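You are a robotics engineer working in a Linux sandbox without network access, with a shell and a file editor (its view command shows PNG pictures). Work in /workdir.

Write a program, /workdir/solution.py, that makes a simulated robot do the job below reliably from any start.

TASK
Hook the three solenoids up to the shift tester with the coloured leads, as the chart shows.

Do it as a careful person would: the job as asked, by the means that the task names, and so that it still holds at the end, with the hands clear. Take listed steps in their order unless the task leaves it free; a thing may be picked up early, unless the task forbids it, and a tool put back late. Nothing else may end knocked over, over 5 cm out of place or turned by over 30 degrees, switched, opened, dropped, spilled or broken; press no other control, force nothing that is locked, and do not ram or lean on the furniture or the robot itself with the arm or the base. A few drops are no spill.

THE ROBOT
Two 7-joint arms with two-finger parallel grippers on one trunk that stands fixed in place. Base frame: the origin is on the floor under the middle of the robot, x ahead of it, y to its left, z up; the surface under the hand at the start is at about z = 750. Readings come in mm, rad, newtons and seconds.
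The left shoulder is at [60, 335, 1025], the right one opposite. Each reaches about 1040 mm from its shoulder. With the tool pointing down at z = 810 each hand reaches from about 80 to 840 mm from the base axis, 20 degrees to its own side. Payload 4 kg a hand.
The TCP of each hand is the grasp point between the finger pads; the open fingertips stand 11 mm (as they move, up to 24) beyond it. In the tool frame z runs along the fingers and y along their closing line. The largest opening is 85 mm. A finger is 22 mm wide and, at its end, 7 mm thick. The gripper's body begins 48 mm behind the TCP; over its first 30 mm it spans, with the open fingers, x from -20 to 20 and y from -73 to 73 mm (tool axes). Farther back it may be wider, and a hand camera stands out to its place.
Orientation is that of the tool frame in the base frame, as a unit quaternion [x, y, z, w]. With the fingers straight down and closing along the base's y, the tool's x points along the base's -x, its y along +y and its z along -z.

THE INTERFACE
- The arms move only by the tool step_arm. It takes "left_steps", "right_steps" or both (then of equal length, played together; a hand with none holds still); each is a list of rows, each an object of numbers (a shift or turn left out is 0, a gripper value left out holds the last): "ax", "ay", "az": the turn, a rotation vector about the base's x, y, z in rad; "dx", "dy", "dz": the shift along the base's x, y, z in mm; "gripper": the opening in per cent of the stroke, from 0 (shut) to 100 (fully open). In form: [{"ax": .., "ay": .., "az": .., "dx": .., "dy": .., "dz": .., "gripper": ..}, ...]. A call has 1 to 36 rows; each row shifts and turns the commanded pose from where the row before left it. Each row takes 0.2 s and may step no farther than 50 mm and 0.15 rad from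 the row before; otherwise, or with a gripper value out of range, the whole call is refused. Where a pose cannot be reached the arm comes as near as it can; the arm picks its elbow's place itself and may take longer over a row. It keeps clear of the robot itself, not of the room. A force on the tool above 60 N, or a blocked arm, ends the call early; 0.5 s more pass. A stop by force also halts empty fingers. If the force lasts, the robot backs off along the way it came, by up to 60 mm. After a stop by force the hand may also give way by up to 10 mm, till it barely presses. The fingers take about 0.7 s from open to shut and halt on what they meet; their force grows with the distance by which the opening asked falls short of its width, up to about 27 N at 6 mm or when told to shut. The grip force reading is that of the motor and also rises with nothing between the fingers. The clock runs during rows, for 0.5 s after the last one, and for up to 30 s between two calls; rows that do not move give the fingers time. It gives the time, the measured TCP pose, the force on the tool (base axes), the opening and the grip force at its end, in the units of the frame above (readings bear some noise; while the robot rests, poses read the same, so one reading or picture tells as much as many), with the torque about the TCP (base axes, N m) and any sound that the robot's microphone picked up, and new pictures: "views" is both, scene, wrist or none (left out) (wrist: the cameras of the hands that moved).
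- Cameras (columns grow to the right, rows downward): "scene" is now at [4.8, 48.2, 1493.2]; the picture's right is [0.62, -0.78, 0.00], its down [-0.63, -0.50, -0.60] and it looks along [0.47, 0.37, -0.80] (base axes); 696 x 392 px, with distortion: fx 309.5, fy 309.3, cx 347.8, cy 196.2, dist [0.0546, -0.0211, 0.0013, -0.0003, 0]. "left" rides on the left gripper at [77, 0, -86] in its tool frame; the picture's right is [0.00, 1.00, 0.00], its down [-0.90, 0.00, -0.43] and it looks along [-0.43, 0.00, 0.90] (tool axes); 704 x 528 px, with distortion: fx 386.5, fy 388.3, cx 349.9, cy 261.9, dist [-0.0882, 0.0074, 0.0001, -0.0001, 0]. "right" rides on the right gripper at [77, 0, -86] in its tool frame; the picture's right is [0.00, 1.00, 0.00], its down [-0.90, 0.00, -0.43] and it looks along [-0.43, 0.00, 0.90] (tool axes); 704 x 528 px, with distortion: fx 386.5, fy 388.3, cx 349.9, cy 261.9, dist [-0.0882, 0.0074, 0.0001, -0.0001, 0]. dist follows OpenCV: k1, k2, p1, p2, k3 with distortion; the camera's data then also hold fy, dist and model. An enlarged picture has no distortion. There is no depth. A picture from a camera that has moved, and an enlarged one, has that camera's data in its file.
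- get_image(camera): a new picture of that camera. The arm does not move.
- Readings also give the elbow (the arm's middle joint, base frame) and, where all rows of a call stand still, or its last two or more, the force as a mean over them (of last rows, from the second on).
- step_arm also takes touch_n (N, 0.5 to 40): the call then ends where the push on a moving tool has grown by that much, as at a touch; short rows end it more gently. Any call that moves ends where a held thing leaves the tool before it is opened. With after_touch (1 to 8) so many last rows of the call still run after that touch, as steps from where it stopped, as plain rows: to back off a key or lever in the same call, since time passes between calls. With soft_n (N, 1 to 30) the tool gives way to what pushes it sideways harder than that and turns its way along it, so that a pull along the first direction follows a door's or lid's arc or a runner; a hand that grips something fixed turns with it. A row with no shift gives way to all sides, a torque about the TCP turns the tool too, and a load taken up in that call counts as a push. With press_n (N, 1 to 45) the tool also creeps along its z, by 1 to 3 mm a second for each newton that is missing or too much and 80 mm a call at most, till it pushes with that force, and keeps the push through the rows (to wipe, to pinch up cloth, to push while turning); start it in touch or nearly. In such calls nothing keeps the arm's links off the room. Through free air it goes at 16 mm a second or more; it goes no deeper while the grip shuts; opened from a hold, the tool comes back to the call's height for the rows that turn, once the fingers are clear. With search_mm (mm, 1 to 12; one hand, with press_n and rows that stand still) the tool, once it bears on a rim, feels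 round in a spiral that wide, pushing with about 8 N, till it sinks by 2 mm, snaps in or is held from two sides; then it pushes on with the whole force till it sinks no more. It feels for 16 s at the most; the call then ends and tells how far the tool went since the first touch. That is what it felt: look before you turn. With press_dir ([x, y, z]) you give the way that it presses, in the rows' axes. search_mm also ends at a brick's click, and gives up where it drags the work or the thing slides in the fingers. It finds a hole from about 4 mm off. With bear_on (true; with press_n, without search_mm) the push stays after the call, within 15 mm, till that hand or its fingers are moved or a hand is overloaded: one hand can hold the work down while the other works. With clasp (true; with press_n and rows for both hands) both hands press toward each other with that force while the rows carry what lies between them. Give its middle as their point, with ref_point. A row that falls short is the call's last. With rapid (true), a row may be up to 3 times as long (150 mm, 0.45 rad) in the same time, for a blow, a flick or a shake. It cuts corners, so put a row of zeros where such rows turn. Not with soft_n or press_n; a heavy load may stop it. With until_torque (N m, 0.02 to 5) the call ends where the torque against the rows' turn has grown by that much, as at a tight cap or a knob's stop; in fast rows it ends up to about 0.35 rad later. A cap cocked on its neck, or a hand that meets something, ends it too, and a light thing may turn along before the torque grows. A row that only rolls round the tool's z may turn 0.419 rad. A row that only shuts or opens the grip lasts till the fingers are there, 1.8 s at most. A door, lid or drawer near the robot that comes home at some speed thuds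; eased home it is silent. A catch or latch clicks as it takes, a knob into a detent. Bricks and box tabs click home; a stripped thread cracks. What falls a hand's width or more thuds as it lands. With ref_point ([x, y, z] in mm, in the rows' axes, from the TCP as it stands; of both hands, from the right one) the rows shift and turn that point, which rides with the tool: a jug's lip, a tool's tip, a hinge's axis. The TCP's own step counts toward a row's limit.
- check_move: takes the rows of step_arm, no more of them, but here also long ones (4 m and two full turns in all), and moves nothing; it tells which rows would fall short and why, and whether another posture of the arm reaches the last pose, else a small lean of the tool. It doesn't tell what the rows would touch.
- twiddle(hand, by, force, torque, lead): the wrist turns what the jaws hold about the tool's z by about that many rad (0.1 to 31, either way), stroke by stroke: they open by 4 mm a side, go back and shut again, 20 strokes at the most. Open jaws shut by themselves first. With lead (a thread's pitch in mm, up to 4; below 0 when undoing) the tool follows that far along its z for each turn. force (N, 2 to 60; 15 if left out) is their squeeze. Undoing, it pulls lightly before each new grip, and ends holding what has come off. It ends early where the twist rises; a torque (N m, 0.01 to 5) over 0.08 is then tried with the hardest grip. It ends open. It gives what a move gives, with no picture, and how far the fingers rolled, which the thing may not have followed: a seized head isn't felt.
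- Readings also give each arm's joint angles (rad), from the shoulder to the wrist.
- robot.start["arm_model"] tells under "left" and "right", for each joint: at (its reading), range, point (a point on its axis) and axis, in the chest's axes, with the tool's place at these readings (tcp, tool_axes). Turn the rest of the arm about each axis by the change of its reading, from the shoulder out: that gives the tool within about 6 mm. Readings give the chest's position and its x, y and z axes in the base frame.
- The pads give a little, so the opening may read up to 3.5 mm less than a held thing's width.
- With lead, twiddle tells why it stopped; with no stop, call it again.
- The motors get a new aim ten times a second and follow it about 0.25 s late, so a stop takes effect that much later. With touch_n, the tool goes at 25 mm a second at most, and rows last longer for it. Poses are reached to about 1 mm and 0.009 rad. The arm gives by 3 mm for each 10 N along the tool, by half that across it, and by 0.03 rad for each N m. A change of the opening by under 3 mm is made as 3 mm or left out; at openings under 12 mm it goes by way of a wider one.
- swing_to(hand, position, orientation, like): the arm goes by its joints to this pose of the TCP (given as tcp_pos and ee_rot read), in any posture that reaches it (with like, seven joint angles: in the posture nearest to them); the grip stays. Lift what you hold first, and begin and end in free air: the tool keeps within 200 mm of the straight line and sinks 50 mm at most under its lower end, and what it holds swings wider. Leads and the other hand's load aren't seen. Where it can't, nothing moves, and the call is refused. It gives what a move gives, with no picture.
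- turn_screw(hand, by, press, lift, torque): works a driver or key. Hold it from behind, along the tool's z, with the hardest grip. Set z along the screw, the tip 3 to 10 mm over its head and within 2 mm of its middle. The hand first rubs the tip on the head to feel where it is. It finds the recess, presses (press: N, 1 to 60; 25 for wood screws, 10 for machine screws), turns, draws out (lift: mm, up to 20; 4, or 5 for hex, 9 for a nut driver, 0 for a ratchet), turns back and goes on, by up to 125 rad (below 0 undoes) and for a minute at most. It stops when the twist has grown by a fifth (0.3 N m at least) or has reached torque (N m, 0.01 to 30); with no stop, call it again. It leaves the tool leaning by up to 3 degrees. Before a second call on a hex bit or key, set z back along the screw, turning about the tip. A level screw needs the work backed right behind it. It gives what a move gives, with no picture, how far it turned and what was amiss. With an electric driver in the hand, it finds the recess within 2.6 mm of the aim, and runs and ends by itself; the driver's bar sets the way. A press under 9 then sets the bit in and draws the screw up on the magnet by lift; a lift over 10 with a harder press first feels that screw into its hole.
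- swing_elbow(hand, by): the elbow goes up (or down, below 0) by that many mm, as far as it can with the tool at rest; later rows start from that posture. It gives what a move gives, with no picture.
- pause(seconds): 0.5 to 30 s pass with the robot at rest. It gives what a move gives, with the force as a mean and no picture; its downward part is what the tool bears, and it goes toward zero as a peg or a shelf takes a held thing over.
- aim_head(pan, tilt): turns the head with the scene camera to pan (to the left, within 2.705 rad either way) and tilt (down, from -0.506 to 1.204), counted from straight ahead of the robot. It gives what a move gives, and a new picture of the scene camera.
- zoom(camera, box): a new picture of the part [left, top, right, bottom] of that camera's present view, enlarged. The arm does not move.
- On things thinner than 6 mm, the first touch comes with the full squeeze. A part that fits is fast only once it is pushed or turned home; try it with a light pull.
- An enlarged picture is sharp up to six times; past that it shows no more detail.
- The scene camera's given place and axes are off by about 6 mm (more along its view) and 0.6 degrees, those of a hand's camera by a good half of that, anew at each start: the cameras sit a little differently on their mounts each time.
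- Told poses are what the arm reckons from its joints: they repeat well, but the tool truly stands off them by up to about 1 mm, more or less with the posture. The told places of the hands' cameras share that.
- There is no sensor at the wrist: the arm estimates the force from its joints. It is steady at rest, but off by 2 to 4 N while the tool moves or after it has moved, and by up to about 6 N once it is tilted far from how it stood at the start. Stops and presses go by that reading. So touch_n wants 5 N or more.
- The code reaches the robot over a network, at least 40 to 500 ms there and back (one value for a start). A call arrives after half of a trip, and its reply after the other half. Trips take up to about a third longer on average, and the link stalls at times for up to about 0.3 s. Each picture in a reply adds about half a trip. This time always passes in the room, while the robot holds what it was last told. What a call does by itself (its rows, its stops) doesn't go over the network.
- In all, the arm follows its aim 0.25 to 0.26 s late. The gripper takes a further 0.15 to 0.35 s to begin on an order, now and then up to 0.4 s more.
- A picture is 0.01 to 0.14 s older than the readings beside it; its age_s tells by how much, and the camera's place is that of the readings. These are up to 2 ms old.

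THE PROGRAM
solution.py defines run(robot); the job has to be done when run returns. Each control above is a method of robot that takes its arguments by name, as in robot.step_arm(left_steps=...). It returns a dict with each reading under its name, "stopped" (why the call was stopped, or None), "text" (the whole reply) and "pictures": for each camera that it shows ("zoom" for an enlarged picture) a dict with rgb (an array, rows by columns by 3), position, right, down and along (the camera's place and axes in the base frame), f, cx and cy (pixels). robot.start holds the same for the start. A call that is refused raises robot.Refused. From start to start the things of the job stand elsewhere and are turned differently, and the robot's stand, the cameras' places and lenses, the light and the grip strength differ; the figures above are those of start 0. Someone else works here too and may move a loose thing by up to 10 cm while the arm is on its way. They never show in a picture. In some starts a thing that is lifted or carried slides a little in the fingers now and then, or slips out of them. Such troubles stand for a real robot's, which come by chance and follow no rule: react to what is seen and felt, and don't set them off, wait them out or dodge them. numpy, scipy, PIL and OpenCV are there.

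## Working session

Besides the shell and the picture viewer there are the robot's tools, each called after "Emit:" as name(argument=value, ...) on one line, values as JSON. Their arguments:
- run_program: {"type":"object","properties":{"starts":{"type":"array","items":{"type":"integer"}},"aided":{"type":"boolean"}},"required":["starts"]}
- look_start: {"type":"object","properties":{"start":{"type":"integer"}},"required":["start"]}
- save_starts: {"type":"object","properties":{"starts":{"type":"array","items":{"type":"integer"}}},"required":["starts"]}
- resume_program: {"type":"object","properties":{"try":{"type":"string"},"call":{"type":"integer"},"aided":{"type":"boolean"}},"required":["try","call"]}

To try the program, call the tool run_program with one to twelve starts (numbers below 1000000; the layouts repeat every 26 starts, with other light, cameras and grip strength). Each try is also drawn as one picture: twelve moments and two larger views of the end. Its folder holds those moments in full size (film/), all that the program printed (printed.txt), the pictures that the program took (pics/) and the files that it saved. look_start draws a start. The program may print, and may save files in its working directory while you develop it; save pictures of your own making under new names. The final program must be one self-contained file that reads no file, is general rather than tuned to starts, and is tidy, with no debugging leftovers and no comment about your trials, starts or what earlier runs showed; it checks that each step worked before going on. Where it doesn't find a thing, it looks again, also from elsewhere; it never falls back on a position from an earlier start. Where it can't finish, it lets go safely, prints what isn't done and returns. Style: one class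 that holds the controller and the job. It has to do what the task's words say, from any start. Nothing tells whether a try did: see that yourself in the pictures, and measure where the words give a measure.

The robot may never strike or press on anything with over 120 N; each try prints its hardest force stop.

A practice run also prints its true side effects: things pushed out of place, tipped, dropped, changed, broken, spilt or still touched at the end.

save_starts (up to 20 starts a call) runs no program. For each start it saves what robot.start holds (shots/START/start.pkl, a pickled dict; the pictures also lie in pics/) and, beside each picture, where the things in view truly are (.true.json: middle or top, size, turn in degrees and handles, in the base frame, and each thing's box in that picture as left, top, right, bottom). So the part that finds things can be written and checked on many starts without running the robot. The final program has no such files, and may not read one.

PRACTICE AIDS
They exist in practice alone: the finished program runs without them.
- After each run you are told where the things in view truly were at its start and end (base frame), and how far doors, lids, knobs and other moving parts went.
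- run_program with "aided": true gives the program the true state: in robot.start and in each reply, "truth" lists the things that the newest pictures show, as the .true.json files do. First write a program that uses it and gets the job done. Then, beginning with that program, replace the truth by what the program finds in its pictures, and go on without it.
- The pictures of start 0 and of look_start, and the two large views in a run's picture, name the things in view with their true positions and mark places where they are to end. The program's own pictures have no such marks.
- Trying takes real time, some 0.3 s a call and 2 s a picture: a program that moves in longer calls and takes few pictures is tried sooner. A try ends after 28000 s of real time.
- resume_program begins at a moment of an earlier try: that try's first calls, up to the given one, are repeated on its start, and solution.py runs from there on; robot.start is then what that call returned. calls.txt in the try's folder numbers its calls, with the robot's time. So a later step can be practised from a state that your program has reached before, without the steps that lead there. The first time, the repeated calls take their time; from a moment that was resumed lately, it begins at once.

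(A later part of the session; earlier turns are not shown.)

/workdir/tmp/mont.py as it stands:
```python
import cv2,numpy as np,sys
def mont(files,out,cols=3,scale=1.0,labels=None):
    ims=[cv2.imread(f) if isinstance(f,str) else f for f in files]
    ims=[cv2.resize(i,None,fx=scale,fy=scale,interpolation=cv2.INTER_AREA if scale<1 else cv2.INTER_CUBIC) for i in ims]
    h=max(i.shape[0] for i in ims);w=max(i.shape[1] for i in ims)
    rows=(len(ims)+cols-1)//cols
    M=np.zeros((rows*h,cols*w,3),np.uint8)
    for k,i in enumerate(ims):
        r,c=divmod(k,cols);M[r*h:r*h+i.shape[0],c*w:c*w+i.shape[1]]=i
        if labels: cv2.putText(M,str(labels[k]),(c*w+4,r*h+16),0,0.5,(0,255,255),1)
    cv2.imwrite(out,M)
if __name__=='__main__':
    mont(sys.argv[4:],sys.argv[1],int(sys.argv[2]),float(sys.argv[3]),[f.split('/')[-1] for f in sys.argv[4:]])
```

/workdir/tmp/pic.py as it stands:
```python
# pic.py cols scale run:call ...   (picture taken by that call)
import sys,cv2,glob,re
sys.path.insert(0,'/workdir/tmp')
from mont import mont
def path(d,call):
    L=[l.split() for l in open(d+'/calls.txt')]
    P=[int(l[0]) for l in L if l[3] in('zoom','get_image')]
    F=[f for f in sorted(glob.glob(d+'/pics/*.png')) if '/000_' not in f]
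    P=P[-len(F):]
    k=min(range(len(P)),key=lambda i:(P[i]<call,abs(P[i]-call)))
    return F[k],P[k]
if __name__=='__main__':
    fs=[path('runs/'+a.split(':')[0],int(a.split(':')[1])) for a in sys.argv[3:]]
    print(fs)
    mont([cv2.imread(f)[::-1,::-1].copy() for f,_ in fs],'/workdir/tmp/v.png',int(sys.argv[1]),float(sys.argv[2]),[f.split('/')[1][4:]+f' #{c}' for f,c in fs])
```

Emit:
run_program(starts=[32,33,35,36,38,39,40,42,44,45,47,49], aided=true)

```text
start 32: the program ran to its end; ended at 465 s after 302 calls; force stops 0; side effects: none; picture: runs/017_start32/film.png
truly, at the start (base frame, mm): red test lead middle [601.0, 256.0, 754.0]; red round-pin plug middle [634.0, 459.0, 757.0], turned -16.0 degrees; red flat connector middle [592.0, 48.0, 757.0], turned 174.0 degrees; yellow test lead middle [609.0, 343.0, 753.0]; yellow round-pin plug middle [581.0, 551.0, 757.0], turned 7.0 degrees; yellow flat connector middle [635.0, 135.0, 757.0], turned -174.0 degrees; blue test lead middle [529.0, 297.0, 753.0]; blue round-pin plug middle [522.0, 508.0, 757.0], turned 2.0 degrees; blue flat connector middle [536.0, 87.0, 757.0], turned -178.0 degrees; pump cover middle [550.0, -310.0, 799.0], turned -90.0 degrees; scrap tray middle [570.0, -510.0, 766.0], turned -90.0 degrees; new rotor middle [550.0, -310.0, 796.0], turned -90.0 degrees; flange nut middle [550.0, -260.0, 801.0], turned -90.0 degrees; leaflet middle [809.0, -310.0, 883.0], turned -90.0 degrees
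truly, at the end (base frame, mm): red test lead middle [558.0, 353.0, 780.0]; red round-pin plug middle [646.0, 490.0, 798.0], turned -90.0 degrees; red flat connector middle [645.0, 215.0, 798.0], turned -90.0 degrees; yellow test lead middle [563.0, 312.0, 772.0]; yellow round-pin plug middle [646.0, 445.0, 798.0], turned -90.0 degrees; yellow flat connector middle [645.0, 170.0, 798.0], turned -90.0 degrees; blue test lead middle [540.0, 341.0, 774.0]; blue round-pin plug middle [646.0, 400.0, 798.0], turned -90.0 degrees; blue flat connector middle [645.0, 260.0, 798.0], turned -90.0 degrees; hook-up chart middle [875.0, 341.0, 908.0], turned -89.0 degrees; pump cover middle [550.0, -310.0, 799.0], turned -90.0 degrees; new rotor middle [550.0, -310.0, 796.0], turned -90.0 degrees; flange nut middle [550.0, -260.0, 801.0], turned -90.0 degrees; scored rotor middle [570.0, -130.0, 787.0], turned -90.0 degrees; scrap tray middle [570.0, -510.0, 766.0], turned -90.0 degrees
All three leads are hooked up as the chart shows.

start 33: the program ran to its end; ended at 430 s after 270 calls; force stops 0; side effects: none; picture: runs/017_start33/film.png
truly, at the start (base frame, mm): red test lead middle [632.0, 340.0, 753.0]; red round-pin plug middle [610.0, 550.0, 757.0], turned 6.0 degrees; red flat connector middle [655.0, 131.0, 757.0], turned -174.0 degrees; yellow test lead middle [461.0, 398.0, 753.0]; yellow round-pin plug middle [505.0, 603.0, 757.0], turned -21.0 degrees; yellow flat connector middle [425.0, 192.0, 757.0], turned 169.0 degrees; blue test lead middle [512.0, 319.0, 753.0]; blue round-pin plug middle [510.0, 530.0, 757.0], turned -4.0 degrees; blue flat connector middle [521.0, 109.0, 757.0], turned -177.0 degrees; scored rotor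 middle [570.0, -130.0, 787.0], turned -90.0 degrees; flange nut middle [550.0, -260.0, 801.0], turned -90.0 degrees; pump cover middle [550.0, -310.0, 799.0], turned -90.0 degrees; new rotor middle [550.0, -310.0, 796.0], turned -90.0 degrees
truly, at the end (base frame, mm): red test lead middle [561.0, 356.0, 776.0]; red round-pin plug middle [645.0, 490.0, 798.0], turned -90.0 degrees; red flat connector middle [645.0, 215.0, 798.0], turned -90.0 degrees; yellow test lead middle [558.0, 311.0, 783.0]; yellow round-pin plug middle [646.0, 445.0, 798.0], turned -90.0 degrees; yellow flat connector middle [645.0, 170.0, 798.0], turned -90.0 degrees; blue test lead middle [539.0, 341.0, 774.0]; blue round-pin plug middle [646.0, 400.0, 798.0], turned -90.0 degrees; blue flat connector middle [645.0, 260.0, 798.0], turned -90.0 degrees; hook-up chart middle [884.0, 322.0, 908.0], turned -88.0 degrees; pump cover middle [550.0, -310.0, 799.0], turned -90.0 degrees; new rotor middle [550.0, -310.0, 796.0], turned -90.0 degrees; flange nut middle [550.0, -260.0, 801.0], turned -90.0 degrees; scored rotor middle [570.0, -130.0, 787.0], turned -90.0 degrees; scrap tray middle [570.0, -510.0, 766.0], turned -90.0 degrees
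All three leads are hooked up as the chart shows.

start 35: the program ran to its end; ended at 485 s after 284 calls; force stops 0; side effects: none; picture: runs/017_start35/film.png
truly, at the start (base frame, mm): red test lead middle [663.0, 380.0, 753.0]; red round-pin plug middle [625.0, 588.0, 758.0], turned 11.0 degrees; red flat connector middle [700.0, 173.0, 757.0], turned -170.0 degrees; yellow test lead middle [462.0, 556.0, 753.0]; yellow round-pin plug middle [459.0, 767.0, 757.0], turned 1.0 degrees; yellow flat connector middle [466.0, 346.0, 757.0], turned -179.0 degrees; blue test lead middle [622.0, 424.0, 753.0]; blue round-pin plug middle [667.0, 630.0, 757.0], turned -12.0 degrees; blue flat connector middle [577.0, 218.0, 757.0], turned 168.0 degrees; scrap tray middle [620.0, -410.0, 766.0], turned -90.0 degrees; pump cover middle [600.0, -210.0, 799.0], turned -90.0 degrees; new rotor middle [600.0, -210.0, 796.0], turned -90.0 degrees; flange nut middle [600.0, -160.0, 801.0], turned -90.0 degrees; leaflet middle [859.0, -210.0, 883.0], turned -90.0 degrees
truly, at the end (base frame, mm): red test lead middle [609.0, 456.0, 780.0]; red round-pin plug middle [696.0, 590.0, 798.0], turned -90.0 degrees; red flat connector middle [695.0, 315.0, 798.0], turned -91.0 degrees; yellow test lead middle [608.0, 411.0, 783.0]; yellow round-pin plug middle [695.0, 545.0, 798.0], turned -90.0 degrees; yellow flat connector middle [695.0, 270.0, 798.0], turned -91.0 degrees; blue test lead middle [590.0, 440.0, 773.0]; blue round-pin plug middle [696.0, 500.0, 798.0], turned -90.0 degrees; blue flat connector middle [695.0, 360.0, 798.0], turned -90.0 degrees; hook-up chart middle [945.0, 397.0, 908.0], turned -90.0 degrees; scored rotor middle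 [620.0, -30.0, 787.0], turned -90.0 degrees; pump cover middle [600.0, -210.0, 799.0], turned -90.0 degrees; new rotor middle [600.0, -210.0, 796.0], turned -90.0 degrees; scrap tray middle [620.0, -410.0, 766.0], turned -90.0 degrees; flange nut middle [600.0, -160.0, 801.0], turned -90.0 degrees
All three leads are hooked up as the chart shows.

start 36: the program ran to its end; ended at 1236 s after 653 calls; force stops 0; side effects: none; picture: runs/017_start36/film.png
truly, at the start (base frame, mm): red test lead middle [581.0, 423.0, 754.0]; red round-pin plug middle [527.0, 617.0, 757.0], turned 5.0 degrees; red flat connector middle [596.0, 232.0, 758.0], turned 160.0 degrees; yellow test lead middle [577.0, 410.0, 754.0]; yellow round-pin plug middle [629.0, 615.0, 757.0], turned -14.0 degrees; yellow flat connector middle [532.0, 204.0, 757.0], turned 170.0 degrees; blue test lead middle [604.0, 339.0, 755.0]; blue round-pin plug middle [559.0, 539.0, 758.0], turned 3.0 degrees; blue flat connector middle [662.0, 141.0, 757.0], turned -169.0 degrees; scored rotor middle [620.0, -130.0, 787.0], turned -90.0 degrees
truly, at the end (base frame, mm): red test lead middle [617.0, 343.0, 770.0]; red round-pin plug middle [696.0, 490.0, 798.0], turned -90.0 degrees; red flat connector middle [695.0, 215.0, 798.0], turned -90.0 degrees; yellow test lead middle [612.0, 303.0, 772.0]; yellow round-pin plug middle [696.0, 445.0, 798.0], turned -90.0 degrees; yellow flat connector middle [695.0, 170.0, 798.0], turned -90.0 degrees; blue test lead middle [593.0, 308.0, 765.0]; blue round-pin plug middle [696.0, 400.0, 798.0], turned -90.0 degrees; blue flat connector middle [566.0, 131.0, 762.0], turned -154.0 degrees; scored rotor middle [620.0, -130.0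, 787.0], turned -90.0 degrees; pump cover middle [600.0, -310.0, 799.0], turned -90.0 degrees; new rotor middle [600.0, -310.0, 796.0], turned -90.0 degrees; flange nut middle [600.0, -260.0, 801.0], turned -90.0 degrees; hook-up chart middle [936.0, 348.0, 908.0], turned -89.0 degrees
Not done: not plugged in: the blue lead's flat plug

start 38: the program ran to its end; ended at 472 s after 301 calls; force stops 0; side effects: none; picture: runs/017_start38/film.png
truly, at the start (base frame, mm): red test lead middle [647.0, 405.0, 753.0]; red round-pin plug middle [643.0, 615.0, 757.0], turned 1.0 degrees; red flat connector middle [652.0, 194.0, 757.0], turned -178.0 degrees; yellow test lead middle [495.0, 295.0, 753.0]; yellow round-pin plug middle [491.0, 506.0, 757.0], turned 1.0 degrees; yellow flat connector middle [499.0, 85.0, 757.0], turned -179.0 degrees; blue test lead middle [542.0, 279.0, 753.0]; blue round-pin plug middle [533.0, 489.0, 757.0], turned 3.0 degrees; blue flat connector middle [551.0, 69.0, 757.0], turned -177.0 degrees; scored rotor middle [570.0, -130.0, 787.0], turned -90.0 degrees
truly, at the end (base frame, mm): red test lead middle [562.0, 356.0, 774.0]; red round-pin plug middle [645.0, 490.0, 798.0], turned -90.0 degrees; red flat connector middle [645.0, 215.0, 798.0], turned -90.0 degrees; yellow test lead middle [558.0, 311.0, 783.0]; yellow round-pin plug middle [645.0, 445.0, 798.0], turned -90.0 degrees; yellow flat connector middle [645.0, 170.0, 798.0], turned -90.0 degrees; blue test lead middle [539.0, 341.0, 774.0]; blue round-pin plug middle [646.0, 400.0, 798.0], turned -90.0 degrees; blue flat connector middle [645.0, 260.0, 798.0], turned -90.0 degrees; hook-up chart middle [885.0, 307.0, 908.0], turned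 -91.0 degrees; pump cover middle [550.0, -310.0, 799.0], turned -90.0 degrees; new rotor middle [550.0, -310.0, 796.0], turned -90.0 degrees; flange nut middle [550.0, -260.0, 801.0], turned -90.0 degrees; scored rotor middle [570.0, -130.0, 787.0], turned -90.0 degrees; scrap tray middle [570.0, -510.0, 766.0], turned -90.0 degrees
All three leads are hooked up as the chart shows.

start 39: the program ran to its end; ended at 364 s after 250 calls; force stops 0; side effects: none; picture: runs/017_start39/film.png
truly, at the start (base frame, mm): red test lead middle [566.0, 416.0, 753.0]; red round-pin plug middle [563.0, 627.0, 757.0], turned 1.0 degrees; red flat connector middle [570.0, 206.0, 757.0], turned -179.0 degrees; yellow test lead middle [443.0, 373.0, 753.0]; yellow round-pin plug middle [482.0, 580.0, 757.0], turned -11.0 degrees; yellow flat connector middle [403.0, 166.0, 757.0], turned 169.0 degrees; blue test lead middle [509.0, 306.0, 753.0]; blue round-pin plug middle [544.0, 514.0, 757.0], turned -10.0 degrees; blue flat connector middle [473.0, 99.0, 757.0], turned 170.0 degrees; scored rotor middle [570.0, -130.0, 787.0], turned -90.0 degrees; flange nut middle [550.0, -260.0, 801.0], turned -90.0 degrees
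truly, at the end (base frame, mm): red test lead middle [562.0, 356.0, 772.0]; red round-pin plug middle [645.0, 490.0, 797.0], turned -90.0 degrees; red flat connector middle [645.0, 215.0, 798.0], turned -91.0 degrees; yellow test lead middle [558.0, 312.0, 782.0]; yellow round-pin plug middle [646.0, 445.0, 798.0], turned -90.0 degrees; yellow flat connector middle [645.0, 170.0, 798.0], turned -91.0 degrees; blue test lead middle [540.0, 341.0, 773.0]; blue round-pin plug middle [646.0, 400.0, 798.0], turned -90.0 degrees; blue flat connector middle [645.0, 260.0, 798.0], turned -89.0 degrees; hook-up chart middle [884.0, 257.0, 908.0], turned -89.0 degrees; pump cover middle [550.0, -310.0, 799.0], turned -90.0 degrees; new rotor middle [550.0, -310.0, 796.0], turned -90.0 degrees; flange nut middle [550.0, -260.0, 801.0], turned -90.0 degrees; scored rotor middle [570.0, -130.0, 787.0], turned -90.0 degrees; scrap tray middle [570.0, -510.0, 766.0], turned -90.0 degrees
All three leads are hooked up as the chart shows.

start 40: the program ran to its end; ended at 444 s after 272 calls; force stops 0; side effects: none; picture: runs/017_start40/film.png
truly, at the start (base frame, mm): red test lead middle [647.0, 415.0, 753.0]; red round-pin plug middle [623.0, 625.0, 757.0], turned 7.0 degrees; red flat connector middle [671.0, 206.0, 757.0], turned -173.0 degrees; yellow test lead middle [510.0, 365.0, 753.0]; yellow round-pin plug middle [483.0, 574.0, 757.0], turned 8.0 degrees; yellow flat connector middle [538.0, 156.0, 758.0], turned -171.0 degrees; blue test lead middle [548.0, 305.0, 753.0]; blue round-pin plug middle [608.0, 508.0, 757.0], turned -16.0 degrees; blue flat connector middle [489.0, 104.0, 757.0], turned 164.0 degrees; scored rotor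 middle [620.0, -130.0, 787.0], turned -90.0 degrees; flange nut middle [600.0, -260.0, 801.0], turned -90.0 degrees
truly, at the end (base frame, mm): red test lead middle [612.0, 357.0, 771.0]; red round-pin plug middle [695.0, 490.0, 798.0], turned -90.0 degrees; red flat connector middle [695.0, 215.0, 798.0], turned -90.0 degrees; yellow test lead middle [612.0, 314.0, 774.0]; yellow round-pin plug middle [695.0, 445.0, 798.0], turned -90.0 degrees; yellow flat connector middle [695.0, 170.0, 798.0], turned -91.0 degrees; blue test lead middle [614.0, 340.0, 773.0]; blue round-pin plug middle [696.0, 400.0, 798.0], turned -90.0 degrees; blue flat connector middle [695.0, 260.0, 799.0], turned -89.0 degrees; hook-up chart middle [943.0, 281.0, 908.0], turned -90.0 degrees; scored rotor middle [620.0, -130.0, 787.0], turned -90.0 degrees; pump cover middle [600.0, -310.0, 799.0], turned -90.0 degrees; new rotor middle [600.0, -310.0, 796.0], turned -90.0 degrees; flange nut middle [600.0, -260.0, 801.0], turned -90.0 degrees
All three leads are hooked up as the chart shows.

start 42: the program ran to its end; ended at 474 s after 309 calls; force stops 0; side effects: none; picture: runs/017_start42/film.png
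truly, at the start (base frame, mm): red test lead middle [629.0, 412.0, 753.0]; red round-pin plug middle [610.0, 622.0, 757.0], turned 5.0 degrees; red flat connector middle [644.0, 202.0, 757.0], turned -175.0 degrees; yellow test lead middle [487.0, 424.0, 753.0]; yellow round-pin plug middle [465.0, 633.0, 757.0], turned 6.0 degrees; yellow flat connector middle [510.0, 214.0, 757.0], turned -174.0 degrees; blue test lead middle [574.0, 269.0, 753.0]; blue round-pin plug middle [563.0, 480.0, 757.0], turned 9.0 degrees; blue flat connector middle [558.0, 61.0, 757.0], turned 174.0 degrees; scored rotor middle [570.0, -130.0, 787.0], turned -90.0 degrees
truly, at the end (base frame, mm): red test lead middle [559.0, 355.0, 780.0]; red round-pin plug middle [646.0, 490.0, 798.0], turned -90.0 degrees; red flat connector middle [645.0, 215.0, 798.0], turned -90.0 degrees; yellow test lead middle [559.0, 312.0, 782.0]; yellow round-pin plug middle [646.0, 445.0, 798.0], turned -90.0 degrees; yellow flat connector middle [645.0, 170.0, 798.0], turned -91.0 degrees; blue test lead middle [540.0, 342.0, 773.0]; blue round-pin plug middle [646.0, 400.0, 798.0], turned -90.0 degrees; blue flat connector middle [645.0, 260.0, 798.0], turned -90.0 degrees; hook-up chart middle [888.0, 347.0, 908.0], turned -89.0 degrees; pump cover middle [550.0, -310.0, 799.0], turned -90.0 degrees; new rotor middle [550.0, -310.0, 796.0], turned -90.0 degrees; flange nut middle [550.0, -260.0, 801.0], turned -90.0 degrees; scored rotor middle [570.0, -130.0, 787.0], turned -90.0 degrees; scrap tray middle [570.0, -510.0, 766.0], turned -90.0 degrees
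All three leads are hooked up as the chart shows.

start 44: the program ran to its end; ended at 474 s after 260 calls; force stops 0; side effects: none; picture: runs/017_start44/film.png
truly, at the start (base frame, mm): red test lead middle [614.0, 440.0, 753.0]; red round-pin plug middle [633.0, 650.0, 757.0], turned -5.0 degrees; red flat connector middle [595.0, 231.0, 757.0], turned 175.0 degrees; yellow test lead middle [428.0, 382.0, 754.0]; yellow round-pin plug middle [496.0, 581.0, 757.0], turned -21.0 degrees; yellow flat connector middle [381.0, 177.0, 757.0], turned 172.0 degrees; blue test lead middle [474.0, 434.0, 753.0]; blue round-pin plug middle [414.0, 636.0, 757.0], turned 13.0 degrees; blue flat connector middle [524.0, 232.0, 757.0], turned -165.0 degrees; scored rotor middle [570.0, -130.0, 787.0], turned -90.0 degrees; flange nut middle [550.0, -260.0, 801.0], turned -90.0 degrees; pump cover middle [550.0, -310.0, 799.0], turned -90.0 degrees; new rotor middle [550.0, -310.0, 796.0], turned -90.0 degrees
truly, at the end (base frame, mm): red test lead middle [561.0, 356.0, 775.0]; red round-pin plug middle [645.0, 490.0, 798.0], turned -90.0 degrees; red flat connector middle [645.0, 215.0, 798.0], turned -90.0 degrees; yellow test lead middle [559.0, 311.0, 780.0]; yellow round-pin plug middle [646.0, 445.0, 798.0], turned -90.0 degrees; yellow flat connector middle [645.0, 170.0, 798.0], turned -90.0 degrees; blue test lead middle [539.0, 341.0, 773.0]; blue round-pin plug middle [646.0, 400.0, 798.0], turned -90.0 degrees; blue flat connector middle [645.0, 260.0, 798.0], turned -90.0 degrees; hook-up chart middle [892.0, 330.0, 908.0], turned -89.0 degrees; pump cover middle [550.0, -310.0, 799.0], turned -90.0 degrees; new rotor middle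 [550.0, -310.0, 796.0], turned -90.0 degrees; flange nut middle [550.0, -260.0, 801.0], turned -90.0 degrees; scored rotor middle [570.0, -130.0, 787.0], turned -90.0 degrees; scrap tray middle [570.0, -510.0, 766.0], turned -90.0 degrees
All three leads are hooked up as the chart shows.

start 45: the program ran to its end; ended at 470 s after 308 calls; force stops 0; side effects: none; picture: runs/017_start45/film.png
truly, at the start (base frame, mm): red test lead middle [581.0, 300.0, 753.0]; red round-pin plug middle [568.0, 511.0, 757.0], turned 4.0 degrees; red flat connector middle [594.0, 90.0, 757.0], turned -176.0 degrees; yellow test lead middle [474.0, 448.0, 753.0]; yellow round-pin plug middle [517.0, 654.0, 757.0], turned -12.0 degrees; yellow flat connector middle [432.0, 242.0, 757.0], turned 168.0 degrees; blue test lead middle [641.0, 389.0, 753.0]; blue round-pin plug middle [665.0, 598.0, 757.0], turned -9.0 degrees; blue flat connector middle [618.0, 179.0, 757.0], turned 174.0 degrees; scored rotor middle [570.0, -130.0, 787.0], turned -90.0 degrees; flange nut middle [550.0, -260.0, 801.0], turned -90.0 degrees
truly, at the end (base frame, mm): red test lead middle [560.0, 356.0, 776.0]; red round-pin plug middle [645.0, 490.0, 798.0], turned -89.0 degrees; red flat connector middle [645.0, 215.0, 798.0], turned -90.0 degrees; yellow test lead middle [558.0, 312.0, 783.0]; yellow round-pin plug middle [646.0, 445.0, 798.0], turned -90.0 degrees; yellow flat connector middle [645.0, 170.0, 798.0], turned -91.0 degrees; blue test lead middle [539.0, 341.0, 774.0]; blue round-pin plug middle [645.0, 400.0, 798.0], turned -90.0 degrees; blue flat connector middle [645.0, 260.0, 798.0], turned -90.0 degrees; hook-up chart middle [878.0, 310.0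, 908.0], turned -89.0 degrees; pump cover middle [550.0, -310.0, 799.0], turned -90.0 degrees; new rotor middle [550.0, -310.0, 796.0], turned -90.0 degrees; flange nut middle [550.0, -260.0, 801.0], turned -90.0 degrees; scored rotor middle [570.0, -130.0, 787.0], turned -90.0 degrees; scrap tray middle [570.0, -510.0, 766.0], turned -90.0 degrees
All three leads are hooked up as the chart shows.

start 47: the program ran to its end; ended at 488 s after 304 calls; force stops 0; side effects: none; picture: runs/017_start47/film.png
truly, at the start (base frame, mm): red test lead middle [595.0, 296.0, 753.0]; red round-pin plug middle [577.0, 496.0, 757.0], turned -10.0 degrees; red flat connector middle [610.0, 95.0, 757.0], turned 172.0 degrees; yellow test lead middle [441.0, 421.0, 753.0]; yellow round-pin plug middle [470.0, 630.0, 757.0], turned -8.0 degrees; yellow flat connector middle [412.0, 212.0, 757.0], turned 172.0 degrees; blue test lead middle [597.0, 373.0, 754.0]; blue round-pin plug middle [639.0, 580.0, 757.0], turned -12.0 degrees; blue flat connector middle [546.0, 170.0, 757.0], turned 167.0 degrees; scored rotor middle [570.0, -130.0, 787.0], turned -90.0 degrees
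truly, at the end (base frame, mm): red test lead middle [563.0, 349.0, 779.0]; red round-pin plug middle [645.0, 490.0, 798.0], turned -90.0 degrees; red flat connector middle [645.0, 215.0, 798.0], turned -90.0 degrees; yellow test lead middle [559.0, 312.0, 781.0]; yellow round-pin plug middle [646.0, 445.0, 798.0], turned -90.0 degrees; yellow flat connector middle [645.0, 170.0, 798.0], turned -92.0 degrees; blue test lead middle [547.0, 359.0, 773.0]; blue round-pin plug middle [646.0, 400.0, 798.0], turned -90.0 degrees; blue flat connector middle [645.0, 260.0, 798.0], turned -90.0 degrees; hook-up chart middle [885.0, 308.0, 908.0], turned -91.0 degrees; pump cover middle [550.0, -310.0, 799.0], turned -90.0 degrees; new rotor middle [550.0, -310.0, 796.0], turned -90.0 degrees; flange nut middle [550.0, -260.0, 801.0], turned -90.0 degrees; scored rotor middle [570.0, -130.0, 787.0], turned -90.0 degrees; scrap tray middle [570.0, -510.0, 766.0], turned -90.0 degrees
All three leads are hooked up as the chart shows.

start 49: the program ran to its end; ended at 467 s after 273 calls; force stops 0; side effects: none; picture: runs/017_start49/film.png
truly, at the start (base frame, mm): red test lead middle [622.0, 293.0, 753.0]; red round-pin plug middle [592.0, 501.0, 757.0], turned 5.0 degrees; red flat connector middle [663.0, 87.0, 757.0], turned -168.0 degrees; yellow test lead middle [538.0, 369.0, 754.0]; yellow round-pin plug middle [590.0, 572.0, 757.0], turned -16.0 degrees; yellow flat connector middle [476.0, 171.0, 757.0], turned 156.0 degrees; blue test lead middle [517.0, 322.0, 753.0]; blue round-pin plug middle [500.0, 532.0, 757.0], turned 3.0 degrees; blue flat connector middle [525.0, 114.0, 757.0], turned 178.0 degrees; scored rotor middle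 [570.0, -130.0, 787.0], turned -90.0 degrees; flange nut middle [550.0, -260.0, 801.0], turned -90.0 degrees
truly, at the end (base frame, mm): red test lead middle [561.0, 356.0, 775.0]; red round-pin plug middle [646.0, 490.0, 798.0], turned -90.0 degrees; red flat connector middle [645.0, 215.0, 798.0], turned -91.0 degrees; yellow test lead middle [559.0, 311.0, 781.0]; yellow round-pin plug middle [645.0, 445.0, 798.0], turned -90.0 degrees; yellow flat connector middle [645.0, 170.0, 798.0], turned -90.0 degrees; blue test lead middle [540.0, 342.0, 774.0]; blue round-pin plug middle [646.0, 400.0, 798.0], turned -90.0 degrees; blue flat connector middle [645.0, 260.0, 798.0], turned -90.0 degrees; hook-up chart middle [878.0, 369.0, 908.0], turned -89.0 degrees; pump cover middle [550.0, -310.0, 799.0], turned -90.0 degrees; new rotor middle [550.0, -310.0, 796.0], turned -90.0 degrees; flange nut middle [550.0, -260.0, 801.0], turned -90.0 degrees; scored rotor middle [570.0, -130.0, 787.0], turned -90.0 degrees; scrap tray middle [570.0, -510.0, 766.0], turned -90.0 degrees
All three leads are hooked up as the chart shows.
```

```bash
cd /workdir && mkdir -p tmp/src_v4 && cp src/*.py tmp/src_v4/ && cp final.py tmp/final_017.py && python3 tmp/sum.py runs/017_start36; python3 tmp/sum.py runs/017_start{32,33,35,38,39,40,42,44,45,47,49} | grep -E "runs|FAIL|MISS|STOP|UNSEEN|heard|SHORT|sock|\[| F|tip_|v7"
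```

```text
runs/017_start36 grip 42.8 end 1236s Not done: not plugged in: the blue lead's flat plug
 adj 0.18) wiring True
  c23 47s: v3/6 shif bF(662,139,-1.4)
  c38 84s: v7/5 plug bF(582,171,-1.7) [-2.7,-0.6,2.7 0.23 e0.03] FAIL
  c72 159s: v3/6 plug bF(581,169,-1.5) [-2.2,-1.2,2.8 0.20 e0.03] FAIL
  c98 216s: v3/6 plug rF(593,206,-1.5)hi FAIL
  c124 269s: v3/6 plug rF(613,205,-1.1)hi IN 18N
  c162 328s: v3/5 plug bR(557,552,1.7)hi TAKEFAIL#176 FAIL
  c176 356s: v3/5 plug bR(557,552,1.7)hi TAKEFAIL#190 FAIL
  c190 384s: v3/5 skip rR(538,571,1.8)c24 plug yF(532,206,-1.7) IN 18N
  c231 449s: v3/4 plug yR(601,527,1.3) IN 18N
  c269 508s: v3/3 skip rR(540,561,1.7)c26 plug bF(615,136,-1.1) [-2.4,-1.0,2.9 0.23 e0.04] FAIL
  c297 565s: v3/3 skip rR(539,558,1.8)c9 plug bF(605,146,-0.7 roll-0.8)hi TAKEFAIL#314 FAIL
  c314 601s: v3/3 skip rR(539,558,1.8)c9 nudg bR(560,535,1.7)
  c330 633s: v3/3 plug rR(539,558,1.8)hi IN 17N
  c369 695s: v3/2 plug bR(576,539,1.9) IN 17N
  c408 756s: v3/1 shif bF(612,151,-0.4)
  c424 790s: v3/1 plug bF(542,149,-1.0 roll-0.8)hi TAKEFAIL#439 FAIL
  c439 818s: v3/1 plug bF(544,147,-1.0 roll-0.8)hi TAKEFAIL#454 FAIL
  c454 844s: v3/1 nudg bF(544,147,-1.1)
  c468 873s: v3/1 plug bF(548,142,-1.0 roll-0.8)hi TAKEFAIL#483 FAIL
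  c483 900s: v3/1 plug bF(549,142,-1.0 roll-0.8)hi TAKEFAIL#498 FAIL
  c498 927s: v3/1 shif bF(550,142,-1.1)
  c514 962s: v3/1 skip bF(592,132,-1.1 roll-1.0)c0 nudg bF(592,132,-1.1 roll-1.0)
  c530 993s: v3/1 skip bF(593,130,-1.0 roll-1.0)c0 shif bF(593,130,-1.0 roll-1.0)=no nudg bF(593,130,-1.0 roll-1.0)
  c546 1023s: v3/1 tip_ bF(594,129,-1.0 roll-1.0)
  c560 1050s: v3/1 tip_ bF(610,134,-0.8 roll-1.0)
  c574 1077s: v3/1 skip bF(603,125,-0.9 roll-1.0)c0 nudg bF(603,125,-0.9 roll-1.0)
  c590 1106s: v3/1 skip bF(606,128,-0.8 roll-1.0)c0 shif bF(606,128,-0.8 roll-1.0)
  c608 1148s: v3/1 tip_ bF(568,133,-1.1 roll-1.0)
  c622 1177s: v3/1 tip_ bF(572,133,-1.1 roll-1.0)
  c636 1205s: v3/1 plug bF(564,127,-1.2 roll-0.8)hi TAKEFAIL#651 FAIL
runs/017_start32 grip 34.6 end 465s All three leads are hooked up as the chart shows.
  c156 244s: v7/2 plug bF(535,86,-1.5) IN 13N
  c258 405s: v3/1 plug rR(546,346,0.8)hi [2.3,0.5,-0.7 -0.04 e0.03] IN 13N check T T T T T T
runs/017_start33 grip 34.0 end 430s All three leads are hooked up as the chart shows.
runs/017_start35 grip 37.1 end 485s All three leads are hooked up as the chart shows.
runs/017_start38 grip 27.7 end 472s All three leads are hooked up as the chart shows.
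runs/017_start39 grip 37.9 end 364s All three leads are hooked up as the chart shows.
runs/017_start40 grip 43.1 end 444s All three leads are hooked up as the chart shows.
runs/017_start42 grip 24.1 end 474s All three leads are hooked up as the chart shows.
  c38 81s: v7/5 shif rR(600,527,1.3)
  c101 193s: v3/5 plug rF(545,196,-1.1)hi MISS#13011N IN 15N
  c150 255s: v3/4 plug rR(555,534,0.9)hi sock0.75 IN 13N
  c187 304s: v3/3 plug bR(598,548,0.8)hi sock0.73 IN 15N
  c266 414s: v3/1 plug yR(465,502,1.7) sock0.78 IN 12N check T T T T T T
runs/017_start44 grip 30.8 end 474s All three leads are hooked up as the chart shows.
runs/017_start45 grip 28.5 end 470s All three leads are hooked up as the chart shows.
  c226 359s: v3/2 plug yF(433,241,-1.8) [1.3,0.8,-2.0 -0.25 e0.04] IN 14N
runs/017_start47 grip 38.9 end 488s All three leads are hooked up as the chart shows.
runs/017_start49 grip 32.0 end 467s All three leads are hooked up as the chart shows.
  c76 155s: v3/5 plug rR(550,400,1.0)hi [2.7,0.4,-0.6 -0.06 e0.03] IN 14N
```

```bash
cd /workdir && grep -n -E "> take_aim|< take_aim|> plug_in|< plug_in|> push|< take " runs/017_start36/log.txt | head -24 | cut -c1-200; python3 - <<'E'
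import re
L=open('/workdir/runs/017_start36/log.txt').read().split('\n')
for i,l in enumerate(L):
    if '> take_aim' in l or '< look_closely' in l:
        j=i+1 if '> take_aim' in l else max(k for k in range(i) if 'zoom' in L[k])
        print(L[j].strip().split()[0], l.strip()[:95])
E
```

```text
102:  < take True 
139:  > plug_in (blue, flat) 19.50 <[582.1, 171.2, 757.3] ypr[-1.702, 0.0, 0.0]>
146:    < take True 
151:    > take_aim (blue, flat) <[-1.8, 0.0, 20.5] ypr[3.142, -0.26, 3.142]> 
169:    < take_aim (<[709.3, 259.2, 797.9] ypr[0.002, 0.0, 0.0]>, <[0.2, -0.6, 17.2] ypr[3.142, -0.49, 3.142]>) 
178:  < plug_in False 
201:  > plug_in (blue, flat) 19.50 <[580.9, 169.3, 757.3] ypr[-1.482, 0.0, 0.0]>
208:    < take True 
213:    > take_aim (blue, flat) <[-1.7, 0.0, 20.9] ypr[3.142, -0.26, 3.142]> 
231:    < take_aim (<[709.3, 259.2, 798.1] ypr[0.002, 0.0, 0.0]>, <[-0.3, -1.2, 17.6] ypr[3.142, -0.46, 3.142]>) 
240:  < plug_in False 
263:  > plug_in (red, flat) 25.00 <[592.6, 206.5, 757.3] ypr[-1.462, 0.0, 0.0]>
270:    < take True 
275:    > take_aim (red, flat) <[-0.3, 0.0, 26.1] ypr[3.142, -0.26, 3.142]> 
293:    < take_aim (<[709.4, 214.4, 797.8] ypr[0.002, 0.0, 0.0]>, <[1.7, -0.5, 24.9] ypr[-3.142, -0.21, -3.142]>) 
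302:  < plug_in False 
325:  > plug_in (red, flat) 25.00 <[613.2, 205.2, 757.3] ypr[-1.142, 0.0, 0.0]>
332:    < take True 
337:    > take_aim (red, flat) <[0.3, 0.0, 28.3] ypr[3.142, -0.26, 3.142]> 
355:    < take_aim (<[709.4, 214.1, 797.6] ypr[0.002, 0.0, 0.0]>, <[0.3, -1.2, 28.2] ypr[-3.142, -0.27, -3.142]>) 
356:    > push_home <[709.4, 214.1, 797.6] ypr[0.002, 0.0, 0.0]> flat <[0.3, -1.2, 28.2] ypr[-3.142, -0.27, -3.142]> (0, 0) 
376:  < plug_in True 
399:  > plug_in (blue, round) 25.00 <[557.1, 552.4, 757.3] ypr[1.68, 0.0, 0.0]>
406:    < take False 
#55 < look_closely view <[582.1, 171.2, 757.3] ypr[-1.702, 0.0, 0.0]> crowd 0
#65 > take_aim (blue, flat) <[-1.8, 0.0, 20.5] ypr[3.142, -0.26, 3.142]>
#81 < look_closely view <[580.9, 169.3, 757.3] ypr[-1.482, 0.0, 0.0]> crowd 0
#91 > take_aim (blue, flat) <[-1.7, 0.0, 20.9] ypr[3.142, -0.26, 3.142]>
#107 < look_closely view <[592.6, 206.5, 757.3] ypr[-1.462, 0.0, 0.0]> crowd 4
#117 > take_aim (red, flat) <[-0.3, 0.0, 26.1] ypr[3.142, -0.26, 3.142]>
#133 < look_closely view <[613.2, 205.2, 757.3] ypr[-1.142, 0.0, 0.0]> crowd 2
#143 > take_aim (red, flat) <[0.3, 0.0, 28.3] ypr[3.142, -0.26, 3.142]>
#171 < look_closely view <[557.1, 552.4, 757.3] ypr[1.68, 0.0, 0.0]> crowd 3
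#185 < look_closely view <[557.3, 552.1, 757.3] ypr[1.68, 0.0, 0.0]> crowd 3
#199 < look_closely view <[531.7, 205.8, 757.3] ypr[-1.742, 0.0, 0.0]> crowd 0
#209 > take_aim (yellow, flat) <[-1.8, 0.0, 20.6] ypr[3.142, -0.26, 3.142]>
#240 < look_closely view <[600.7, 527.3, 757.3] ypr[1.32, 0.0, 0.0]> crowd 0
#250 > take_aim (yellow, round) <[-1.7, 0.0, 20.9] ypr[3.142, -0.26, 3.142]>
#278 < look_closely view <[614.8, 136.3, 757.3] ypr[-1.122, 0.0, 0.0]> crowd 0
#289 > take_aim (blue, flat) <[-1.7, 0.0, 20.9] ypr[3.142, -0.26, 3.142]>
#306 < look_closely view <[539.4, 558.0, 757.3] ypr[1.8, 0.0, 0.0]> crowd 9
#308 < look_closely view <[604.6, 145.6, 761.4] ypr[-0.742, 0.0, -0.785]> crowd 0
#323 < look_closely view <[539.3, 558.1, 757.3] ypr[1.8, 0.0, 0.0]> crowd 9
#325 < look_closely view <[559.5, 534.5, 757.3] ypr[1.7, 0.0, 0.0]> crowd 7
#339 < look_closely view <[539.3, 558.2, 757.3] ypr[1.82, 0.0, 0.0]> crowd 0
#349 > take_aim (red, round) <[-0.3, 0.0, 26.2] ypr[3.142, -0.26, 3.142]>
#378 < look_closely view <[576.2, 538.6, 757.3] ypr[1.86, 0.0, 0.0]> crowd 0
#388 > take_aim (blue, round) <[-1.7, 0.0, 20.9] ypr[3.142, -0.26, 3.142]>
#433 < look_closely view <[542.4, 149.4, 761.4] ypr[-0.982, 0.0, -0.785]> crowd 0
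#448 < look_closely view <[543.7, 146.6, 761.4] ypr[-1.002, 0.0, -0.785]> crowd 0
#463 < look_closely view <[544.1, 146.0, 761.4] ypr[-1.022, 0.0, -0.785]> crowd 0
#477 < look_closely view <[547.8, 141.7, 761.4] ypr[-1.022, 0.0, -0.785]> crowd 0
#492 < look_closely view <[549.4, 141.5, 761.4] ypr[-1.002, 0.0, -0.785]> crowd 0
#523 < look_closely view <[592.3, 131.5, 761.5] ypr[-1.082, 0.0, -0.982]> crowd 0
#525 < look_closely view <[592.3, 131.4, 761.5] ypr[-1.082, 0.0, -0.982]> crowd 0
#539 < look_closely view <[593.1, 129.8, 761.5] ypr[-1.022, 0.0, -0.982]> crowd 0
#541 < look_closely view <[593.2, 129.8, 761.5] ypr[-1.022, 0.0, -0.982]> crowd 0
#555 < look_closely view <[593.5, 128.8, 761.5] ypr[-1.002, 0.0, -0.982]> crowd 0
#569 < look_closely view <[610.5, 133.7, 761.5] ypr[-0.762, 0.0, -0.982]> crowd 0
#583 < look_closely view <[602.7, 124.8, 761.5] ypr[-0.882, 0.0, -0.982]> crowd 0
#585 < look_closely view <[602.8, 124.8, 761.5] ypr[-0.862, 0.0, -0.982]> crowd 0
#599 < look_closely view <[606.0, 127.5, 761.5] ypr[-0.802, 0.0, -0.982]> crowd 0
#617 < look_closely view <[568.2, 132.9, 761.5] ypr[-1.142, 0.0, -0.982]> crowd 0
#631 < look_closely view <[572.1, 132.6, 761.5] ypr[-1.062, -0.0, -0.982]> crowd 0
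#645 < look_closely view <[563.9, 127.0, 761.4] ypr[-1.162, 0.0, -0.785]> crowd 0
```

```bash
cd /workdir && python3 tmp/pic.py 4 0.6 017_start36:{5,55,65,117,143,171,289,308,433,523,626,645}; sed -n '146,150p;170,178p' runs/017_start36/log.txt | cut -c1-150; grep -A8 "> take " runs/017_start36/log.txt | grep -E "#(31[34]|43[89]|45[34]|17[56]) " | cut -c1-150
```

```text
[('runs/017_start36/pics/006_left.png', 5), ('runs/017_start36/pics/070_zoom.png', 55), ('runs/017_start36/pics/083_zoom.png', 65), ('runs/017_start36/pics/144_zoom.png', 117), ('runs/017_start36/pics/174_zoom.png', 143), ('runs/017_start36/pics/204_zoom.png', 171), ('runs/017_start36/pics/330_zoom.png', 289), ('runs/017_start36/pics/351_zoom.png', 308), ('runs/017_start36/pics/481_zoom.png', 433), ('runs/017_start36/pics/575_zoom.png', 523), ('runs/017_start36/pics/683_left.png', 627), ('runs/017_start36/pics/701_zoom.png', 645)]
    < take True 
    #61 136s p[582.5, 178.9, 839.6] F[-1.4, 0.9, -1.8] w20.0/42.6 
    #62 140s p[611.7, 258.8, 840.3] F[-1.5, 0.1, -0.9] w20.4/43.0 
    #63 142s p[635.7, 258.9, 839.1] F[-1.3, 0.7, -0.5] w20.4/42.8 
    #64 144s p[636.7, 258.5, 817.2] F[-1.3, 1.0, 0.0] w20.4/43.1 
    #67 146s p[636.4, 258.8, 817.3] F[-2.1, 1.2, -0.2] w20.4/43.1 
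    #68 148s p[636.3, 259.6, 839.6] F[-1.5, 0.4, -1.5] w20.0/43.2 
    #69 150s p[611.7, 259.2, 840.5] F[-1.0, 0.0, 1.0] w20.0/42.9 
    #70 154s p[582.2, 177.5, 839.9] F[-1.8, 0.4, -1.7] w20.0/42.4 
    > lay_down <[583.1, 178.2, 776.8] ypr[1.44, 0.26, 3.142]> 20.00 
      #71 158s p[583.0, 177.8, 779.0] F[-2.1, 1.7, 1.2] w20.0/42.4 
      #72 159s p[583.2, 177.7, 778.0] F[-1.3, 1.7, -0.1] w44.8/0.1 
    < lay_down None 
  < plug_in False 
      #175 355s p[558.0, 545.4, 786.4] F[-2.7, -1.6, 0.7] w25.2/0.3 stopped in row 6 (left hand): the force on the tool changed by as much as was aske
      #176 356s p[558.1, 545.5, 786.4] F[-2.6, -1.3, 0.4] w25.2/0.2 
      #313 600s p[606.2, 157.1, 785.0] F[-1.3, 0.4, -0.2] w15.6/43.3 
      #314 601s p[606.2, 157.2, 785.0] F[-1.1, 0.8, -1.4] w30.0/0.1 
      #438 816s p[546.2, 160.5, 784.7] F[-0.5, 0.0, -0.1] w15.2/42.8 
      #439 818s p[546.1, 160.5, 784.7] F[-0.4, 0.2, -1.7] w29.6/0.0 
      #453 843s p[548.1, 157.0, 786.2] F[-1.6, 0.5, -0.1] w16.0/43.1 
      #454 844s p[548.5, 157.6, 784.7] F[-1.0, 1.6, -2.9] w30.4/0.0 
```

View /workdir/tmp/v.png

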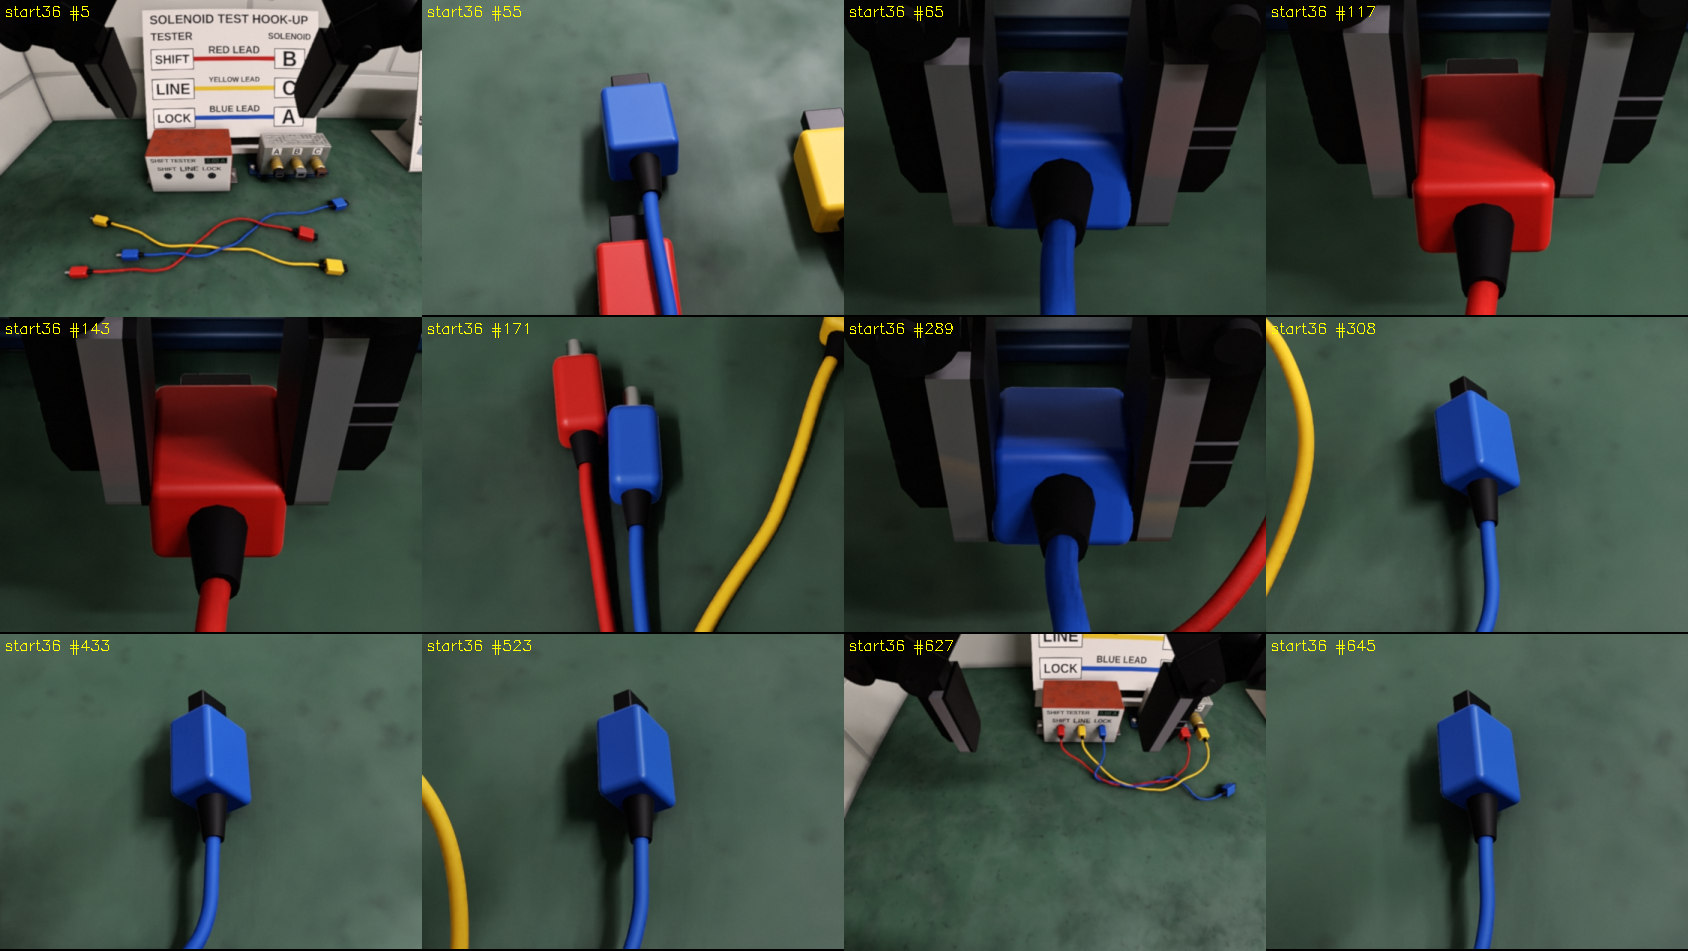

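```bash
cd /workdir && cat tmp/x1.py | head -30; ls runs/017_start36/ | head -50 | tr '\n' ' '; sed -n '420,440p' runs/017_start36/calls.txt | tr '\n' ';'
```

```text
def run(robot):
    R=_R(robot); J=HookUp(R); J.get_ready(); J.find_units(); J.find_wiring()
    def truth(name):
        t=[t for t in R.get_image(camera='left')['truth'] if t['name']==name][0]
        return np.array(t['centre'],float),turn('z',np.radians(t['yaw']+90))
    views,plugs=J.survey(sorted(J.wiring))
    for end,name in ((('yellow','flat'),'yellow flat connector'),(('yellow','round'),'yellow round-pin plug')):
        p=plugs[end]
        for way,push in (((0,30,0),4),((30,0,0),4),((0,-30,0),8)):
            ax=tool_axes(heading(p[1][:,0]),0); top=np.r_[p[0][:2],J.bench+15+24.5]
            J.travel((top+110*UP,ax),0); J.go((top+6*UP,ax)); f0=J.force(); J.go((top-4*UP,ax),stride=1.5,touch_n=5)
            J.play([row(-0.3*(push-2)*UP),{},{}]); f1=J.force()
            J.play([row(p[1]@way/10)]*10); f2=J.force()
            J.go(shifted(J.tool(),40*UP)); q=truth(name)
            print(end,way,push,'F',f1-f0,f2-f0,'moved',local(p,q[0])[:2],round(heading(q[1][:,0])-heading(p[1][:,0]),2)); p=q
        p,_=J.look_closely(end,p,views)
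        grip=shifted(plug_grip(p,J.bench),6.5*UP); w=PLUGS[end[1]]['size'][1]
        J.travel(shifted(grip,110*UP),w+10); J.go(shifted(grip,10*UP)); J.go(grip,stride=3,touch_n=8); print('z',J.tool()[0][2],'w',J.set_gap(0),J.state['left_finger_force'])
        hold=chain(inverse(J.tool()),p)
        for pose in J.way_to(J.hand_at(J.socket(end),end[1],hold,-STANDOFF),w): J.go(pose)
        print(end,J.insert(end,hold)); J.seated.add(end); J.set_gap(w+7)
        views,plugs=J.survey(sorted(set(J.wiring)-J.seated))
calls.txt film film.png log.txt pics printed.txt solution.py state_023.pkl state_038.pkl state_072.pkl state_098.pkl state_124.pkl state_162.pkl state_176.pkl state_190.pkl state_231.pkl state_269.pkl state_297.pkl state_314.pkl state_330.pkl state_369.pkl state_408.pkl state_424.pkl state_439.pkl state_454.pkl state_468.pkl state_483.pkl state_498.pkl state_514.pkl state_530.pkl state_546.pkl state_560.pkl state_574.pkl state_590.pkl state_608.pkl state_622.pkl state_636.pkl 420 780.6 s step_arm;421 783.2 s step_arm;422 786.1 s step_arm;423 788.5 s step_arm;424 790.1 s step_arm;425 791.8 s step_arm;426 795.5 s step_arm;427 795.8 s get_image;428 798.3 s step_arm;429 798.5 s get_image;430 802.3 s step_arm;431 802.5 s get_image;432 805.9 s step_arm;433 806.1 s zoom;434 808.4 s step_arm;435 809.7 s step_arm;436 812.8 s step_arm;437 814.7 s step_arm;438 816.3 s step_arm;439 817.8 s step_arm;440 819.5 s step_arm;
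```

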